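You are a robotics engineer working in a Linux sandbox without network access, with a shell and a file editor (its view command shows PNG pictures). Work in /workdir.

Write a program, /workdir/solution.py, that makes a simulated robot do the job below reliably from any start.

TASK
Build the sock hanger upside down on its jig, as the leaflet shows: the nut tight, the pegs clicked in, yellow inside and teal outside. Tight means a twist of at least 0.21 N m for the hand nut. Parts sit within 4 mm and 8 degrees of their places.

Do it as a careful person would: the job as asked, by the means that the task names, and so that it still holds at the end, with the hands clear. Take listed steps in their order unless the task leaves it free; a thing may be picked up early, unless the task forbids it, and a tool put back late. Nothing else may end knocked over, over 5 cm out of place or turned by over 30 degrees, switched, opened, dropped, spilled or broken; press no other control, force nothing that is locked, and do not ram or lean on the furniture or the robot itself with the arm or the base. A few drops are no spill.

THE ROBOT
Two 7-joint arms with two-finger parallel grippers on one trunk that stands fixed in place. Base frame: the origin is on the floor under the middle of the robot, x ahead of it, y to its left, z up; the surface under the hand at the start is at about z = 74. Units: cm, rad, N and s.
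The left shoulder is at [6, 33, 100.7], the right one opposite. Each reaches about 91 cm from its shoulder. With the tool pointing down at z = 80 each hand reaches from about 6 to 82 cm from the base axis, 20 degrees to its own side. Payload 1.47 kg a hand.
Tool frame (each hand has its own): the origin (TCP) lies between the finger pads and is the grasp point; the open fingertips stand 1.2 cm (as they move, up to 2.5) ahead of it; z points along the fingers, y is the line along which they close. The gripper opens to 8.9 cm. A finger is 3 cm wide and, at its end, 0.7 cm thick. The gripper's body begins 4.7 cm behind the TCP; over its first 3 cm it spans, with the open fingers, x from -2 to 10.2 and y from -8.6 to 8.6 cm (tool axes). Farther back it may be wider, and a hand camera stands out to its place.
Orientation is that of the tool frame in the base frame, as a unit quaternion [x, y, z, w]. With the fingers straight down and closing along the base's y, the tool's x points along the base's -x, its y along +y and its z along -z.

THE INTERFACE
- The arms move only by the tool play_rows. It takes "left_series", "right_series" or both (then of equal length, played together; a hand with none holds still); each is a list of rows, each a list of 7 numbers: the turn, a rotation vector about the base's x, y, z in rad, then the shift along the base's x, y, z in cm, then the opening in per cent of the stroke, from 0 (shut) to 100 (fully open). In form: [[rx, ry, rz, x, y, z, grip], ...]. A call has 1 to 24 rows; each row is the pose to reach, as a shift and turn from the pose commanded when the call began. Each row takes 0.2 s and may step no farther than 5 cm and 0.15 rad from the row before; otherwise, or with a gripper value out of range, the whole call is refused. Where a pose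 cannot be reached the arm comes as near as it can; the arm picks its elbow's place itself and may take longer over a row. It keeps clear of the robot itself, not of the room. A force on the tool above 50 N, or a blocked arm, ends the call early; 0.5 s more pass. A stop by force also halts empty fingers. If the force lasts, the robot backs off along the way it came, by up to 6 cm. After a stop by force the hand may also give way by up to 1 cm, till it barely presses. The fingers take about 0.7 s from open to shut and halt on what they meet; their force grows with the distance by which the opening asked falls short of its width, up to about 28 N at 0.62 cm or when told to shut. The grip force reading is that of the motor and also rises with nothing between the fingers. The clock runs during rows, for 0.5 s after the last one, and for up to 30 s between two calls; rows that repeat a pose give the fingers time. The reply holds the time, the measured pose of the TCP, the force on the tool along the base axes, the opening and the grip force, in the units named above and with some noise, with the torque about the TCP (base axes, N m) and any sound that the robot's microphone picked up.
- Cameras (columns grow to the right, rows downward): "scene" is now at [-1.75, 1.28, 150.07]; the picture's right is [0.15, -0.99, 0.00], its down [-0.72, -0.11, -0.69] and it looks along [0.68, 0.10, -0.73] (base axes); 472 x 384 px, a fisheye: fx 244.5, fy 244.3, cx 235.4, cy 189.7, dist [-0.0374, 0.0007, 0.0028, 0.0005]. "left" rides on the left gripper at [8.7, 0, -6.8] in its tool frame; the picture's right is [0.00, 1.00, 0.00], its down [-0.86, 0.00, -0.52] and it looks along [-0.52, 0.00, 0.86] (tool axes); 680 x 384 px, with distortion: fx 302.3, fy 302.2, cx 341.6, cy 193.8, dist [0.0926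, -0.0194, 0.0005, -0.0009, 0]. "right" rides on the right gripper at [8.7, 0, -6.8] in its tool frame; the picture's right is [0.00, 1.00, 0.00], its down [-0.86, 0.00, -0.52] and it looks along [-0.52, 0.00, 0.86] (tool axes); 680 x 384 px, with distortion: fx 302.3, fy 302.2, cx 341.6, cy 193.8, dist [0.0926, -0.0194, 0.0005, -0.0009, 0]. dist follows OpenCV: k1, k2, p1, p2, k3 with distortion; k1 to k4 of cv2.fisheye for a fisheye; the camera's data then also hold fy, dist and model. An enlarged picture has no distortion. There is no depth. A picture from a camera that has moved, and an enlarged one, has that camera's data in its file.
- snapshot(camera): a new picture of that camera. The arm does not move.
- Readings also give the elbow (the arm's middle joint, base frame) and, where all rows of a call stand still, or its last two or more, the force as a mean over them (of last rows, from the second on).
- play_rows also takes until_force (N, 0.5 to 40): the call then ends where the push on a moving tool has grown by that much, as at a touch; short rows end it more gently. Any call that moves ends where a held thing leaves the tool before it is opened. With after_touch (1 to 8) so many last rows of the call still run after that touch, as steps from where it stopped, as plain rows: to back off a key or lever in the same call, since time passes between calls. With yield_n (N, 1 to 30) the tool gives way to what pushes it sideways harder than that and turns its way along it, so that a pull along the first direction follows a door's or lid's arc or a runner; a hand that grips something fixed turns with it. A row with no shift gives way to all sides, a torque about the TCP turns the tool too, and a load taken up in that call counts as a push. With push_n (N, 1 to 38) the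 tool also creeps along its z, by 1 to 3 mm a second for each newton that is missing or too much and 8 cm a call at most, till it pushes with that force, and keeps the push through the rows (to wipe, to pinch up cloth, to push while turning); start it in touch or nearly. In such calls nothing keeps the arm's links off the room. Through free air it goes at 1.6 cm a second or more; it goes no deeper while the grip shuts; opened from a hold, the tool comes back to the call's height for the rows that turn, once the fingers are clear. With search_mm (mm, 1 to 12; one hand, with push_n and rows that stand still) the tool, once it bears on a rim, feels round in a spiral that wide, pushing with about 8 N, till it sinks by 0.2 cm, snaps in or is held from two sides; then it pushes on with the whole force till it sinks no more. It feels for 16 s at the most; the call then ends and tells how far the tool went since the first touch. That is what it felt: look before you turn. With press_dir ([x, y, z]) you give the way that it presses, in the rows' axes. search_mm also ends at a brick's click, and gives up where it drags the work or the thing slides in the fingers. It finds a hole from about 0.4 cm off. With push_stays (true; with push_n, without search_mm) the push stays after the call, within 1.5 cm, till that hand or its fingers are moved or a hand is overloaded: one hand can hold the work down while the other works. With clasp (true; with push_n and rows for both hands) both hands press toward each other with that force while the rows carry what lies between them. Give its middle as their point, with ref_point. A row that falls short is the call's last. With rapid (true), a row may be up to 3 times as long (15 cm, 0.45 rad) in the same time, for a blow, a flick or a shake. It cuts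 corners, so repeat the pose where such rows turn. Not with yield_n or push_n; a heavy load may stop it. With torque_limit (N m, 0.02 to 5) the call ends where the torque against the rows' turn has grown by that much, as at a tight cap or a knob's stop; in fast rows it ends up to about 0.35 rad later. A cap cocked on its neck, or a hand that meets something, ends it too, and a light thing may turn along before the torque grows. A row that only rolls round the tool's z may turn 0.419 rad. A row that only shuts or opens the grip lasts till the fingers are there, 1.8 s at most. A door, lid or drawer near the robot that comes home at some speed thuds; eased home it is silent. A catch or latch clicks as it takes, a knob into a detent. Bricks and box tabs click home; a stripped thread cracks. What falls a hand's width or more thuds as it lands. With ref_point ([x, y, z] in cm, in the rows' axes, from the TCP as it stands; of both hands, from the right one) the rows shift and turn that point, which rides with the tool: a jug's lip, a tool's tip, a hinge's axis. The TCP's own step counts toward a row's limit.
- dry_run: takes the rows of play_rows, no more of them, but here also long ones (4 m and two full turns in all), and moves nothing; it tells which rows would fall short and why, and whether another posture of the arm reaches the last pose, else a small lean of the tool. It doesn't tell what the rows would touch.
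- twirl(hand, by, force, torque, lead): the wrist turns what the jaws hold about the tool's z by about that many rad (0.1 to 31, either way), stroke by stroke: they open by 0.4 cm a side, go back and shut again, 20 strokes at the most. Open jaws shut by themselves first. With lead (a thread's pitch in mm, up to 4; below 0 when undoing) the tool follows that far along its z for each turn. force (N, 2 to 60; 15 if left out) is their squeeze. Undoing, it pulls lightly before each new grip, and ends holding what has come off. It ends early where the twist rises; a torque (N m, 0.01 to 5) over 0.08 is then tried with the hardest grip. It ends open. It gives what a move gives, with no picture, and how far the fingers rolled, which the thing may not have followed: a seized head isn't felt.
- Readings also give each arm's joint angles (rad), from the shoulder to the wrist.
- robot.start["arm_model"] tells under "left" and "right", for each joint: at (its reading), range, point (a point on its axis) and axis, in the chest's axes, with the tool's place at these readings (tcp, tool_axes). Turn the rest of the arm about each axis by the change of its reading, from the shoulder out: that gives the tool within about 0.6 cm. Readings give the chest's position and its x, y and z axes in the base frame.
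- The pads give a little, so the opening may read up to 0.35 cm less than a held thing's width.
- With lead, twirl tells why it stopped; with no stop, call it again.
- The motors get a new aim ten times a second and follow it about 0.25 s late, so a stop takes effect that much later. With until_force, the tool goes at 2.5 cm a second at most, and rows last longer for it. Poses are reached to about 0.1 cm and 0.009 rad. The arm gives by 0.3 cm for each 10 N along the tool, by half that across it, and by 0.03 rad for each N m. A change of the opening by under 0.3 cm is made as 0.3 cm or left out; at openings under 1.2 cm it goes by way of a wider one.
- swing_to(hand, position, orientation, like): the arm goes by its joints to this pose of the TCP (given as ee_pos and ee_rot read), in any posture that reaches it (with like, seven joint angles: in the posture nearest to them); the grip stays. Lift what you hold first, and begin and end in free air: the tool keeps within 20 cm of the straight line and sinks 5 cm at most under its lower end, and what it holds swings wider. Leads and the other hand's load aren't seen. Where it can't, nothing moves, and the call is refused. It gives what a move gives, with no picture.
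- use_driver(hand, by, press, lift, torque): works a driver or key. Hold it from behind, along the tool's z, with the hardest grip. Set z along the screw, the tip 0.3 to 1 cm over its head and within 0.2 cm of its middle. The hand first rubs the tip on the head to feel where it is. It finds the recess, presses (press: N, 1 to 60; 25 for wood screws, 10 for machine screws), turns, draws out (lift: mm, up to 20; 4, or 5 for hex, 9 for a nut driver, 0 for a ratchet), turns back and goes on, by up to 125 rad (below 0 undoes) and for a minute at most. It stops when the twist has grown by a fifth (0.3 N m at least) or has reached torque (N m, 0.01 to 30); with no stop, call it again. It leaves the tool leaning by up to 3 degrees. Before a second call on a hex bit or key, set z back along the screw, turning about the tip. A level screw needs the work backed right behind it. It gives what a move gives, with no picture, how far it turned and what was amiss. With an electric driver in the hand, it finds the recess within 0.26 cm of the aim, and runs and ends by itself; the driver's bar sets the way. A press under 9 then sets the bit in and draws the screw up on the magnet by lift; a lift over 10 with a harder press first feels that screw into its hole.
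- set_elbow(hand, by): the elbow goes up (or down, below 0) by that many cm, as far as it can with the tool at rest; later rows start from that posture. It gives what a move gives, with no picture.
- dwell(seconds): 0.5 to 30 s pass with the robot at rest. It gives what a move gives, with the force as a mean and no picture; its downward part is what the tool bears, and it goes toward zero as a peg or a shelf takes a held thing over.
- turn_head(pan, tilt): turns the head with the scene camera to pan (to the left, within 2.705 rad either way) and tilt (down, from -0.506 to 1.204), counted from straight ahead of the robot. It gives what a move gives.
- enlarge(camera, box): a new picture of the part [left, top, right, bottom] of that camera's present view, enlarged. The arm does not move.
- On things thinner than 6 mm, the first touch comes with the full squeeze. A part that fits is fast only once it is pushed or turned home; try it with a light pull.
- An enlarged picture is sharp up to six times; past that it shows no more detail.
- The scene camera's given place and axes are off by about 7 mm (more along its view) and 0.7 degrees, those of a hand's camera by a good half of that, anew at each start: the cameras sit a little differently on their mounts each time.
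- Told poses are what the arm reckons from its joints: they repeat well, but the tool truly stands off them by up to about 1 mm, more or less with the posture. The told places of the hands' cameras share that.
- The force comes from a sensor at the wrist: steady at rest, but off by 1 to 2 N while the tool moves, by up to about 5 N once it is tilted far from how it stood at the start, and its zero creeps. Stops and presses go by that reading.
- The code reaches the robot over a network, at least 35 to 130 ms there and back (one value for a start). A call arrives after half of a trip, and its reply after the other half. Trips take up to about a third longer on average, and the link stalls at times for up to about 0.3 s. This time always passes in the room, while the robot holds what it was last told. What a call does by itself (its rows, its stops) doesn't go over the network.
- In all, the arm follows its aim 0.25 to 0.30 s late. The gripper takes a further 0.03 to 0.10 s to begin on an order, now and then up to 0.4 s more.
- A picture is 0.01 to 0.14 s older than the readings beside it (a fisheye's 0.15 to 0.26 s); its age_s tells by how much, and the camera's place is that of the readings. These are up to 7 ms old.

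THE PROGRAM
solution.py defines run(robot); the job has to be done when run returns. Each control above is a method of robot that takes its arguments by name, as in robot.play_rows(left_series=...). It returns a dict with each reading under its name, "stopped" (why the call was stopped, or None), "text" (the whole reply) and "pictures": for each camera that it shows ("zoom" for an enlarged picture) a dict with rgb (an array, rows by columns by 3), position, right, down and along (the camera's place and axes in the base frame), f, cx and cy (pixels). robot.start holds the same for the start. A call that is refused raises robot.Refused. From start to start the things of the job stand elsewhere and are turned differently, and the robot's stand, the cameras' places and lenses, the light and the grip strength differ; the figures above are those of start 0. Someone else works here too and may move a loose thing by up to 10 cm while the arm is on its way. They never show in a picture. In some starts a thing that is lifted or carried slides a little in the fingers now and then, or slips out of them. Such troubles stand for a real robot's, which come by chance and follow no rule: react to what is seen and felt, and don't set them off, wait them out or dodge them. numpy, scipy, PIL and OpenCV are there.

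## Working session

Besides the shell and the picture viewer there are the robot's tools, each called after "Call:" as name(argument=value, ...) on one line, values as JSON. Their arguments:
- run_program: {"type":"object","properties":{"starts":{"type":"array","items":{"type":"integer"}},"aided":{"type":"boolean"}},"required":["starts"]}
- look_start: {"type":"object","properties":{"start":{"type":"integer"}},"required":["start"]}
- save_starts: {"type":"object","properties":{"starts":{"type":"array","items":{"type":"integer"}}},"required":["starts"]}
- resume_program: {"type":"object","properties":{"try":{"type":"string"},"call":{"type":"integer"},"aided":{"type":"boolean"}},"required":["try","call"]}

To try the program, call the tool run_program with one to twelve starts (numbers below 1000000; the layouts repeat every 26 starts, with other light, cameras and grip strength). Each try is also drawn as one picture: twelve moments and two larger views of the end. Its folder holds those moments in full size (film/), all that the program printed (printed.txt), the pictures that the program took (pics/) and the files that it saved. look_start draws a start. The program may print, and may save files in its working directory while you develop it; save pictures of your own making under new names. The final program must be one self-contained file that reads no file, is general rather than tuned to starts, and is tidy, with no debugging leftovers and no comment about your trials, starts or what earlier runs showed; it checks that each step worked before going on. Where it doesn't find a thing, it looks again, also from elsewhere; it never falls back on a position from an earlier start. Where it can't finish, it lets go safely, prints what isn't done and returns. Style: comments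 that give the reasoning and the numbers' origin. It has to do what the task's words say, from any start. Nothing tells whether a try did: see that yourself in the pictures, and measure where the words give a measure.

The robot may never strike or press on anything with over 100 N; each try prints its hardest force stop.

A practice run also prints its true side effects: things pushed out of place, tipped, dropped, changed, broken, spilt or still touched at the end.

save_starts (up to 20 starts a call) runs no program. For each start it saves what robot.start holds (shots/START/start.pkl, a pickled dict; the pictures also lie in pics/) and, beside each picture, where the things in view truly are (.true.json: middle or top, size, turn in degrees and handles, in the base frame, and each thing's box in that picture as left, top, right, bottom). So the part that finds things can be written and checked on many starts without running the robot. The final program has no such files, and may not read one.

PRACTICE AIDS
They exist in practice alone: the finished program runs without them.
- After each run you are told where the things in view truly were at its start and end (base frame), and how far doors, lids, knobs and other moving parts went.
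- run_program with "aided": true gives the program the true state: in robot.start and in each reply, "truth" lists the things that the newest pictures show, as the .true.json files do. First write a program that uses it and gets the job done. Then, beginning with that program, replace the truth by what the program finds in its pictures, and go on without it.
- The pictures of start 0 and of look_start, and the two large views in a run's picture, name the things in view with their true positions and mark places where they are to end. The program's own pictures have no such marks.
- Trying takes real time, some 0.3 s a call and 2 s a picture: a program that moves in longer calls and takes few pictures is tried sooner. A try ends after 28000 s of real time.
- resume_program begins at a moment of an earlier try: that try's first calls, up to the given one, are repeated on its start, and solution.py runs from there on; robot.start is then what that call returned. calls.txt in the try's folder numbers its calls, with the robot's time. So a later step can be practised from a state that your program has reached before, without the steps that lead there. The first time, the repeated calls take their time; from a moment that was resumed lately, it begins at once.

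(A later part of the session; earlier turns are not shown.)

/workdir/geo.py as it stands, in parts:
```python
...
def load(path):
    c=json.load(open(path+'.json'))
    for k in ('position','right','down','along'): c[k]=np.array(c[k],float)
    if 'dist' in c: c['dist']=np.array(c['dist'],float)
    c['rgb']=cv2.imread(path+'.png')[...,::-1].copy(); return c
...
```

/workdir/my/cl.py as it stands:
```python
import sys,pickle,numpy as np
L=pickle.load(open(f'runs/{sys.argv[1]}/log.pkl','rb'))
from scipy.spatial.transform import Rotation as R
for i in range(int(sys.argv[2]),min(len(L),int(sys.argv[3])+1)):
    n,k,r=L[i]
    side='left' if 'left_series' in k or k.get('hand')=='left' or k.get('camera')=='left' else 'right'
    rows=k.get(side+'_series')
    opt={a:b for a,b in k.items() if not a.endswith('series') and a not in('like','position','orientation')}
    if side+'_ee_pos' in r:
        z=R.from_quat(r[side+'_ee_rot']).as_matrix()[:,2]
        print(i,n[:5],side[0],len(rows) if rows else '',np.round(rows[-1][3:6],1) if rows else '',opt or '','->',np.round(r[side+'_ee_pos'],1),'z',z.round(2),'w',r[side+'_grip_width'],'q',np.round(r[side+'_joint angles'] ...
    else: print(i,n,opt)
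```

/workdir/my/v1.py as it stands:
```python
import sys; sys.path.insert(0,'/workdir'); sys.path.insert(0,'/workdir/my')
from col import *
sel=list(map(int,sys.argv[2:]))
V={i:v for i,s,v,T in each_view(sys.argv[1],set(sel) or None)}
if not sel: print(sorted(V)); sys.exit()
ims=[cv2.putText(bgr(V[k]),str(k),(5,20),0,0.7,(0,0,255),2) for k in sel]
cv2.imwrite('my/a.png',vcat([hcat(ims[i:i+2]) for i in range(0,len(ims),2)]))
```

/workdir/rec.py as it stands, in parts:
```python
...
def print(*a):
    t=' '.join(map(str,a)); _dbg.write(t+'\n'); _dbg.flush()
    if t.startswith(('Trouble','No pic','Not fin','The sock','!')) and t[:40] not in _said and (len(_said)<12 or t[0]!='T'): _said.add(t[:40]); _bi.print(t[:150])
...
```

View /workdir/runs/034_start210/film.png

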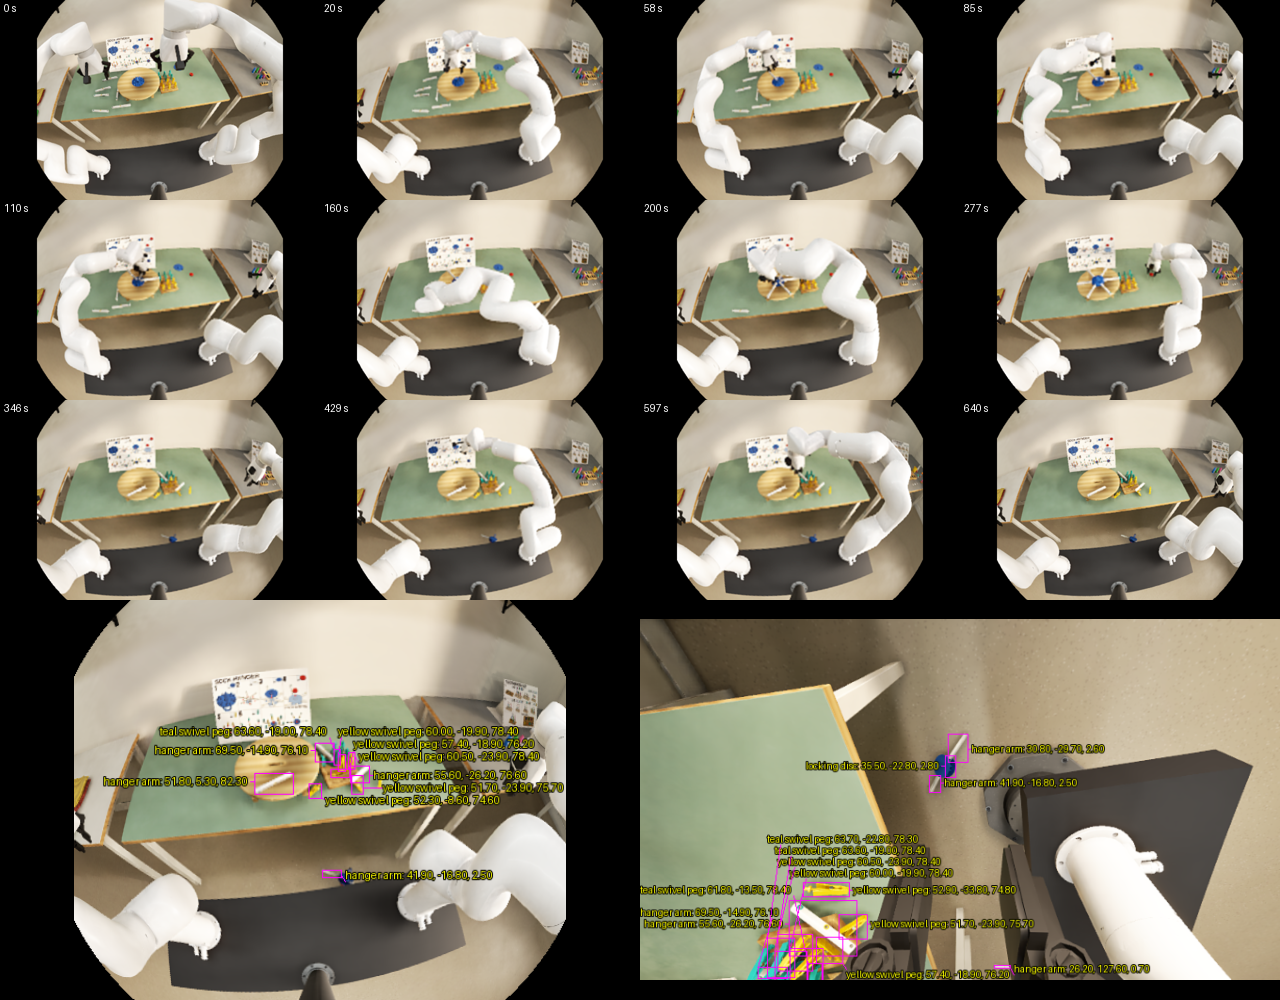

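```bash
cd /workdir; python3 my/cl.py 034_start210 160 185 | cut -c1-230; sed -n 290,297p src/i_job.py; for s in 200 201 202 203 204 205 206 207 208 209 211; do grep -A5 "pick nut" runs/034_start$s/dbg.txt | grep -E "aim|down" | cut -c1-70 | tr '\n' ' '; echo; done
```

```text
160 play_ r 15 [-8.1 44.2 16.1]  -> [60.9  4.  94.1] z [ 0. -0. -1.] w 3.15 q   
161 play_ r 6 [ 0.  -0.  -3.1] {'until_force': 8} -> [60.9  4.  91. ] z [-0.   -0.01 -1.  ] w 3.15 q   
162 snapshot {'camera': 'right'}
163 play_ r 2 [-0.  -0.  -1.5]  -> [60.9  4.  89.6] z [ 0.  0. -1.] w 3.15 q   
164 play_ r 10 [-0.   0.  -2.3] {'until_force': 3} -> [60.8  4.1 89. ] z [-0.  0. -1.] w 3.15 q  stopped in row 4 (right hand): the force on the tool changed by as much as was asked; the  
165 play_ r 4 [ 0.1 -0.1  2. ]  -> [61.   3.8 91. ] z [-0.  0. -1.] w 3.15 q   
166 play_ r 2 [-0.1  0.2  0. ] {'until_force': 8} -> [61.   4.  91.1] z [-0.  0. -1.] w 3.15 q   
167 snapshot {'camera': 'right'}
168 play_ r 6 [-5.9 -9.5 -0.1]  -> [55.3 -5.3 92.3] z [ 0.02  0.   -1.  ] w 1.96 q   
169 play_ r 2 [-0.3 -0.1 -1.2]  -> [55.  -5.2 92. ] z [ 0.01  0.01 -1.  ] w 1.84 q   
170 play_ r 7 [ 2.5  9.2 20.6]  -> [ 57.2   3.7 110.4] z [ 0.26 -0.13 -0.96] w 2.96 q   
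171 play_ r 3 [0.3 0.4 2.1]  -> [ 57.6   4.  112.5] z [ 0.28 -0.11 -0.95] w 2.96 q   
172 snapshot {'camera': 'right'}
173 play_ r 8 [ -5.1 -19.4 -15.5]  -> [ 52.4 -15.4  97. ] z [ 0.19  0.25 -0.95] w 2.96 q   
174 snapshot {'camera': 'right'}
175 play_ r 19 [-28.5 -45.3   8. ]  -> [ 23.9 -60.8 105. ] z [-0.  0. -1.] w 2.96 q   
176 set_e r   {'hand': 'right', 'by': 20} -> [ 23.9 -60.7 104.9] z [-0. -0. -1.] w 2.96 q   
177 play_ l 17 [ 40.  -24.1  -5.5]  -> [63.9 36.6 99.6] z [ 0.14 -0.25 -0.96] w 3.04 q   
178 snapshot {'camera': 'left'}
179 play_ l 17 [ -1.9 -54.2  -0.8]  -> [ 62.  -17.5  98.8] z [ 0.08 -0.43 -0.9 ] w 3.04 q   
180 snapshot {'camera': 'left'}
181 play_ l 2 [-3.1  2.4  0.5]  -> [ 58.9 -15.1  99.3] z [ 0.08 -0.34 -0.94] w 3.04 q   thud, thud, thud, thud
182 snapshot {'camera': 'left'}
183 play_ l 10 [18.9 24.1 -0.3]  -> [77.8  9.  99. ] z [ 0.28 -0.27 -0.92] w 3.04 q   
184 snapshot {'camera': 'left'}
185 play_ l 19 [-38.2  -2.6   0.2]  -> [39.6  6.4 99.3] z [ 0.01 -0.19 -0.98] w 3.04 q   
        change = inverse(pads) @ pose @ inverse(expected) @ pads
        print(' hold', change[:3, 3].round(2), turn_between(np.eye(4), change).round(3), shares.round(2), looks_like(view, kind, pose), hand.width)  # DEBUG
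        if kind is not BAR and abs(change[2, 3]) < 0.2 and abs(change[0, 2]) < 0.05:
            pose, shares = fit([view], kind.edges, expected, [0.3, 0.03, 0.04, 0.01, 0.01, 0.01], spans, pads)
            change = inverse(pads) @ pose @ inverse(expected) @ pads  # DEBUG
            print(' hold2', change[:3, 3].round(2), turn_between(np.eye(4), change).round(3), shares.round(2))  # DEBUG
        if shares[0] > 0.4:
            hand.take_up(kind, inverse(view.tool) @ pose, hand.span)
 aim [-0.01  0.06 -0.05] [ 0.    -0.002 -0.004] hub [61.08  3.97] 30.2  down 1.19 [0.5 0.4 0.7] None 
 aim [ 0.04 -0.09 -0.03] [-0.003  0.003 -0.003] hub [61.09 -5.97] 29.9  down 1.22 [-0.4 -0.5 -0.5] None 
 aim [-0.    0.01  0.1 ] [-0.004  0.003 -0.002] hub [61.08  4.05] 29.5  down -0.01 [-0.8 -0.3  0.7] None  aim [-0.1   0.09  0.02] [-0.001  0.002  0.006] hub [61.05  4.01] 29.7  down 1.14 [-0.6  0.4  0.3] None 
 aim [ 0.05 -0.03  0.01] [-0.002  0.008 -0.003] hub [ 60.99 -10.92] 29  down 1.25 [-0.2  0.1  0.1] None 
 aim [-0.03  0.01  0.05] [-0.     0.003  0.002] hub [ 46.04 -11.05] 32  down 1.22 [ 0.  -0.2 -0.1] None 
 aim [-0.    0.03  0.02] [-0.002 -0.006  0.008] hub [46.16 19.04] 27.9  down 0.00 [ 0.1 -0.2  1.2] None  aim [-0.08  0.06  0.05] [-0.003 -0.007  0.   ] hub [46.15 19.07] 27.9  down 1.22 [-0.2  0.3  0.8] None 
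 aim [-0.18  0.15 -0.05] [ 0.004  0.003 -0.002] hub [55.8   4.05] 29.4  down 1.39 [ 0.4 -0.3  0. ] None 
 aim [-0.03  0.01  0.03] [0.002 0.006 0.005] hub [46.04  4.11] 29.3 sa  down 1.21 [-0.1  0.5  0.6] None 
 aim [-0.03  0.06  0.07] [-0.002  0.003  0.004] hub [51.05 -1.03] 30.4  down 1.21 [0.4 0.1 0.5] None 
 aim [0.01 0.07 0.11] [-0.    -0.004 -0.004] hub [45.92 -1.19] 30.0 sa  down 1.21 [0.2 0.3 0.4] None 
 aim [-0.04  0.07  0.01] [ 0.002 -0.003 -0.001] hub [41.   -6.01] 29.3  down 1.26 [-0.2  0.   0.3] None 
```

```bash
cd /workdir; python3 my/v1.py runs/034_start210 162 167; python3 - <<'E'
import pickle
L=pickle.load(open('runs/034_start210/log.pkl','rb'))
for i in (162,164,165,166,167): print(i,L[i][2].get('right_contact_force'),[(t['name'][:8],t['centre'],t.get('tilt')) for t in L[i][2].get('truth',[]) if 'nut' in t['name'] or 'disc' in t['name']])
E
for s in 202 203; do echo == $s; f=runs/034_start$s/dbg.txt; ln=$(grep -n "^pick" $f | tail -1 | cut -d: -f1); tail -n +$((ln)) $f | grep -v -E "^  File|^    |^Traceback" | head -30 | cut -c1-170; done
```

```text
162 None [('locking ', [61.0, 4.0, 83.9], 0), ('hand nut', [60.9, 4.0, 88.9], 0)]
164 [-3.3, -0.3, 1.2] [('locking ', [62.3, 3.8, 86.2], 9), ('hand nut', [62.5, 3.7, 87.9], 11)]
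165 [-0.2, 0.1, -2.5] [('locking ', [62.6, 3.5, 88.3], 11), ('hand nut', [62.8, 3.4, 89.8], 11)]
166 [0.1, 0.0, -2.4] [('locking ', [62.5, 3.7, 88.4], 11), ('hand nut', [62.7, 3.6, 89.9], 11)]
167 None [('locking ', [62.5, 3.7, 88.4], 11), ('hand nut', [62.7, 3.6, 89.9], 11)]
== 202
pick yellow peg right [51.56 -9.93 78.35] -109.0 lean 0.15 open 2.9 cost 1.5 seat 2 t 607.8
 hold [-0.01  0.    0.23] [-0.001 -0.048  0.002] [0.98] True 1.21
 socket [0.04 0.02 0.  ] [1. 1.]
 aim [ 0.17 -0.06  0.26] [0.022 0.043 0.004] hub [61.02  3.98] 29.0 sag 0.15
 down 0.48 [-0.1 -0.8  0.3] None
  push 0.47 [-1.8 -1.8  9.4] [0.03 0.05]  
  push 0.48 [-2.  -1.  14.3] [0.01 0.05]  
  push 0.47 [-2.  -0.8 16.9] [0.02 0.03]  
  push 0.48 [-1.3 -0.8 22.1] [0.01 0.07]  
  push 0.47 [-1.3 -0.8 27.5] [0.07 0.05]  
  push 0.46 [ 0.5  0.2 32. ] [0.06 0.03]  
  push 0.43 [ 1.8 -0.6 37.2] [ 0.09 -0.02]  
  push 0.41 [ 3.9  1.  38.7] [ 0.13 -0.04]  
  push 0.38 [ 6.3  0.5 40.6] [ 0.13 -0.1 ]  
  push -0.61 [ 5.6  0.  31.5] [-0.07 -0.27]  
  push -0.68 [ 2.2 -5.  38. ] [ 0.06 -0.25]  
  push -2.64 [ 8.2 -2.5 16.3] [ 0.17 -0.42]  
  push -2.66 [ 7.8 -4.4  9. ] [ 0.21 -0.41]  
  push -2.65 [ 8.6 -5.5  6. ] [ 0.21 -0.4 ]  
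  push -2.64 [ 7.9 -6.5  4.4] [ 0.21 -0.38]  
 search -2.60 [ 0.88 -1.53  7.6 ] [0.26, -0.49, 0.04] 
  push -2.56 [ 0.  -2.   7.3] [ 0.33 -0.64]  
  push -2.57 [ 1.7 -3.   4.4] [ 0.37 -0.49]  
  push -2.57 [ 3.4 -3.1  1.7] [ 0.33 -0.33]  
<run_path>.DeadEnd: a peg sticks in its socket without a click

Not finished: a peg sticks in its socket without a click. Still to be fitted: 3 x yellow peg, 6 x teal peg
== 203
pick yellow peg right [ 48.53 -41.78  78.35] -109.9 lean 0.00 open 2.9 cost 0.0 seat 2 t 537.2
 hold [-0.21 -0.   -0.08] [ 0.     0.006 -0.001] [0.94] True 1.2
 hold2 [-0.23 -0.   -0.  ] [ 0. -0. -0.] [0.94]
 socket [-0.02  0.03 -0.  ] [1. 1.]
 aim [-0.17 -0.02  0.02] [ 0.001 -0.002  0.006] hub [ 60.83 -11.1 ] 26.4 sag -0.02
 down 0.68 [ 0.2 -0.4  0.5] None
  push 0.69 [-2.7 -1.5  9.8] [0.11 0.09]  
  push 0.69 [-2.3 -1.2 15. ] [0.08 0.07]  
  push 0.69 [-0.8  0.1 16.9] [0.1  0.04]  
  push 0.69 [2.2 1.2 8. ] [-0.16 -0.13]  
  push 0.69 [ 1.1 -0.1  4.3] [-0.12 -0.12]  
 search -0.19 [ 0.03 -1.03  7.67] [0.03, -0.15, -0.89] ): it sank and bears again, or is held from two sides; the com
  push -0.21 [-2.2 -1.   6.2] [ 0.02 -0.07]  
  push -0.22 [-4.5 -2.  13.9] [ 0.02 -0.08]  
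  push -0.22 [-2.9 -0.4 15.3] [-0.05 -0.08]  
  push -0.23 [-1.8 -0.2 17.6] [ 0.01 -0.07]  
  push -0.23 [-1.2  0.3 23.3] [-0.02 -0.12]  
  push -0.24 [-0.4  0.1 28.6] [-0.01 -0.09]  
  push -0.24 [-0.4 -0.7 34.8] [-0.03 -0.12]  
  push -0.24 [ 1.1  0.3 38.3] [-0.06 -0.15]  
  push -0.31 [ 1.6  0.4 40.6] [-0.01 -0.11]  
  push -0.40 [ 4.5  1.2 40.5] [-0.04 -0.12]  
  push -2.64 [-0.6  0.8 16. ] [-1.03 -0.51]  
  push -2.66 [-7.1 -2.4 10.5] [-0.61 -0.35]  
  push -2.67 [-3.4 -0.6  3.7] [-0.16 -0.25]  
  push -2.68 [-0.3  0.  -0.2] [-0.16 -0.26]  
 hold [ 0. -0.  0.] [-0. -0. -0.] [0.] True 1.2
 hold2 [ 0. -0.  0.] [-0. -0. -0.] [0.]
 socket [ 0.02  0.05 -0.  ] [1. 1.]
 aim [0.55 0.71 0.09] [ 0.002 -0.    -0.07 ] hub [ 60.95 -10.97] 22.1 sag 0.03
```

View /workdir/my/a.png

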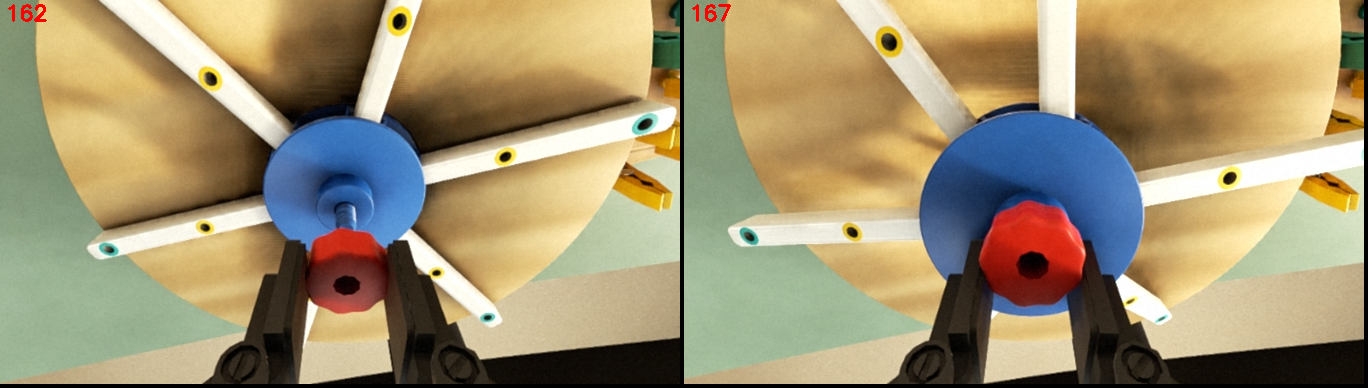

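```bash
cd /workdir; cat > my/pg.py <<'E'
import sys,pickle,numpy as np
L=pickle.load(open(f'runs/{sys.argv[1]}/log.pkl','rb')); side=sys.argv[4] if len(sys.argv)>4 else 'right'
for i in range(int(sys.argv[2]),min(len(L),int(sys.argv[3])+1)):
    n,k,r=L[i]
    if side+'_ee_pos' in r: last=r
    else: print(i,n); continue
    p=np.array(last[side+'_ee_pos'])
    T=[t for t in r.get('truth',[]) if 'swivel' in t['name']]; A=[t for t in r.get('truth',[]) if 'arm' in t['name']]
    t=min(T,key=lambda t:np.linalg.norm(t['centre']-p+[0,0,3.5])) if T else None
    a=min(A,key=lambda t:np.linalg.norm(t['centre']-p)) if A else None
    print(i,p,r.get(side+'_mean force',r[side+'_contact_force']),r[side+'_ft_torque'][:2],t and (t['centre'],t['tilt']),a and (a['centre'],a['yaw'],a['tilt']),r.get('heard') or '',{x:y for x,y in k.items() if 'series' not in x} or '')
E
grep "^@" runs/034_start203/dbg.txt | tail -1; grep "^@" runs/034_start202/dbg.txt | tail -1; python3 my/pg.py 034_start203 313 345 | cut -c1-200
```

```text
@ 303 yellow peg cpu 13
@ 339 yellow peg cpu 17
313 [53.56 -6.29 90.69] [0.2, -0.4, 0.2] [0.08, 0.07] ([53.6, -6.3, 87.4], 1) ([53.5, -6.2, 82.4], 148.0, 0)  
314 [53.5  -6.28 90.05] [0.2, -0.4, 0.5] [0.07, 0.04] ([53.6, -6.3, 86.8], 0) ([53.5, -6.2, 82.4], 148.0, 0)  {'until_force': 3}
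315 [53.64 -6.16 90.06] [-2.48, -1.87, 9.99] [-0.05, 0.16] ([53.7, -6.2, 86.7], 0) ([53.6, -6.2, 82.4], 147.0, 0)  
316 [53.61 -6.18 90.06] [-2.09, -1.62, 15.21] [-0.04, 0.16] ([53.7, -6.2, 86.7], 0) ([53.6, -6.2, 82.4], 147.0, 0)  
317 [53.63 -6.21 90.06] [-0.63, -0.35, 17.12] [0.04, 0.12] ([53.7, -6.2, 86.7], 0) ([53.6, -6.2, 82.4], 147.0, 0)  
318 [53.37 -6.38 90.06] [2.41, 0.79, 8.22] [0.17, -0.14] ([53.5, -6.4, 86.7], 0) ([53.4, -6.3, 82.4], 149.0, 0)  
319 [53.41 -6.37 90.06] [1.31, -0.49, 4.5] [0.09, -0.07] ([53.4, -6.4, 86.8], 1) ([53.4, -6.3, 82.4], 149.0, 0)  
320 [53.46 -6.5  89.18] [0.03, -1.03, 7.67] [0.09, 0.01] ([53.4, -6.6, 85.9], 2) ([53.9, -5.9, 82.4], 146.0, 0)  {'push_n': 10, 'search_mm': 3, 'press_dir': [0, 0, -1]}
321 [53.55 -6.32 89.16] [-2.05, -1.35, 6.4] [0.06, 0.14] ([53.6, -6.4, 85.8], 0) ([54.1, -5.6, 82.4], 144.0, 0)  
322 [53.55 -6.33 89.15] [-4.27, -2.39, 14.11] [0.0, 0.34] ([53.6, -6.4, 85.8], 0) ([54.1, -5.6, 82.4], 144.0, 0)  
323 [53.48 -6.33 89.15] [-2.71, -0.82, 15.52] [0.13, 0.2] ([53.6, -6.4, 85.8], 1) ([54.1, -5.6, 82.4], 144.0, 0)  
324 [53.54 -6.32 89.14] [-1.59, -0.61, 17.84] [0.12, 0.07] ([53.6, -6.4, 85.8], 0) ([54.1, -5.6, 82.4], 144.0, 0)  
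325 [53.51 -6.37 89.14] [-1.01, -0.13, 23.52] [0.22, 0.16] ([53.6, -6.4, 85.8], 1) ([54.1, -5.6, 82.4], 144.0, 0)  
326 [53.52 -6.34 89.13] [-0.17, -0.35, 28.76] [0.22, 0.07] ([53.6, -6.4, 85.8], 0) ([54.1, -5.6, 82.4], 144.0, 0)  
327 [53.5  -6.37 89.13] [-0.18, -1.12, 35.04] [0.2, 0.04] ([53.6, -6.4, 85.8], 1) ([54.1, -5.6, 82.4], 144.0, 0)  
328 [53.47 -6.4  89.13] [1.3, -0.06, 38.51] [0.27, -0.06] ([53.6, -6.4, 85.8], 1) ([54.1, -5.6, 82.4], 144.0, 1)  
329 [53.52 -6.36 89.06] [1.77, 0.05, 40.78] [0.22, -0.15] ([53.6, -6.4, 85.8], 1) ([54.1, -5.6, 82.4], 144.0, 1)  
330 [53.49 -6.37 88.97] [4.72, 0.84, 40.66] [0.39, -0.23] ([53.6, -6.4, 85.8], 1) ([54.0, -5.6, 82.4], 144.0, 1)  
331 [52.5  -6.76 86.73] [-0.4, 0.37, 16.18] [0.13, 0.05] ([52.6, -6.9, 85.3], 6) ([54.0, -5.7, 82.4], 144.0, 0)  
332 [52.92 -6.6  86.71] [-6.93, -2.78, 10.69] [-0.03, 0.35] ([53.0, -6.8, 85.3], 6) ([54.0, -5.7, 82.4], 144.0, 0)  
333 [53.37 -6.5  86.7 ] [-3.17, -1.01, 3.9] [0.04, 0.12] ([53.5, -6.6, 85.3], 7) ([54.1, -5.6, 82.4], 144.0, 0)  
334 [53.37 -6.51 86.69] [-0.06, -0.4, 0.02] [0.05, 0.0] ([53.5, -6.6, 85.3], 7) ([54.1, -5.6, 82.4], 143.0, 0)  
335 [53.32 -6.43 91.  ] [0.1, -0.5, -0.2] [0.09, 0.05] ([53.5, -6.5, 89.6], 7) ([54.1, -5.6, 82.4], 143.0, 0)  {'until_force': 2}
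336 [53.5  -6.15 92.57] [0.0, -0.5, -0.1] [0.08, 0.03] ([53.7, -6.3, 91.2], 7) ([54.1, -5.6, 82.4], 143.0, 0)  
337 [53.54 -6.32 92.53] [0.2, -0.5, -0.1] [0.09, 0.06] ([53.7, -6.5, 91.2], 7) ([54.1, -5.6, 82.4], 143.0, 0)  {'until_force': 8}
338 snapshot
339 [54.11 -5.65 90.64] [-0.2, -0.1, 0.0] [0.02, 0.0] ([54.3, -5.8, 89.3], 6) ([54.1, -5.6, 82.4], 143.0, 0)  
340 [54.06 -5.65 89.24] [0.0, -0.4, 0.4] [0.08, 0.03] ([54.2, -5.8, 87.9], 7) ([54.1, -5.6, 82.4], 143.0, 0)  {'until_force': 3}
341 [54.13 -5.53 88.6 ] [0.04, -0.34, 0.07] [0.05, 0.02] ([54.3, -5.6, 87.2], 6) ([54.1, -5.6, 82.4], 143.0, 0)  
342 [54.08 -5.65 88.07] [-0.48, -0.66, 3.15] [0.06, 0.05] ([54.2, -5.8, 86.7], 7) ([54.1, -5.6, 82.4], 143.0, 0)  
343 [53.95 -5.63 88.1 ] [-0.4, -0.91, 7.87] [-0.05, -0.02] ([54.1, -5.8, 86.7], 7) ([54.0, -5.4, 82.4], 141.0, 0)  {'push_n': 10, 'search_mm': 3, 'press_dir': [0, 0, -1]}
344 [53.95 -5.67 88.08] [2.52, -2.2, 4.99] [-0.02, -0.13] ([54.1, -5.8, 86.7], 6) ([54.0, -5.4, 82.4], 142.0, 0)  
345 [53.9  -5.58 88.11] [0.81, -1.89, 2.89] [0.01, 0.01] ([54.0, -5.7, 86.7], 6) ([54.0, -5.4, 82.4], 141.0, 0)  
```

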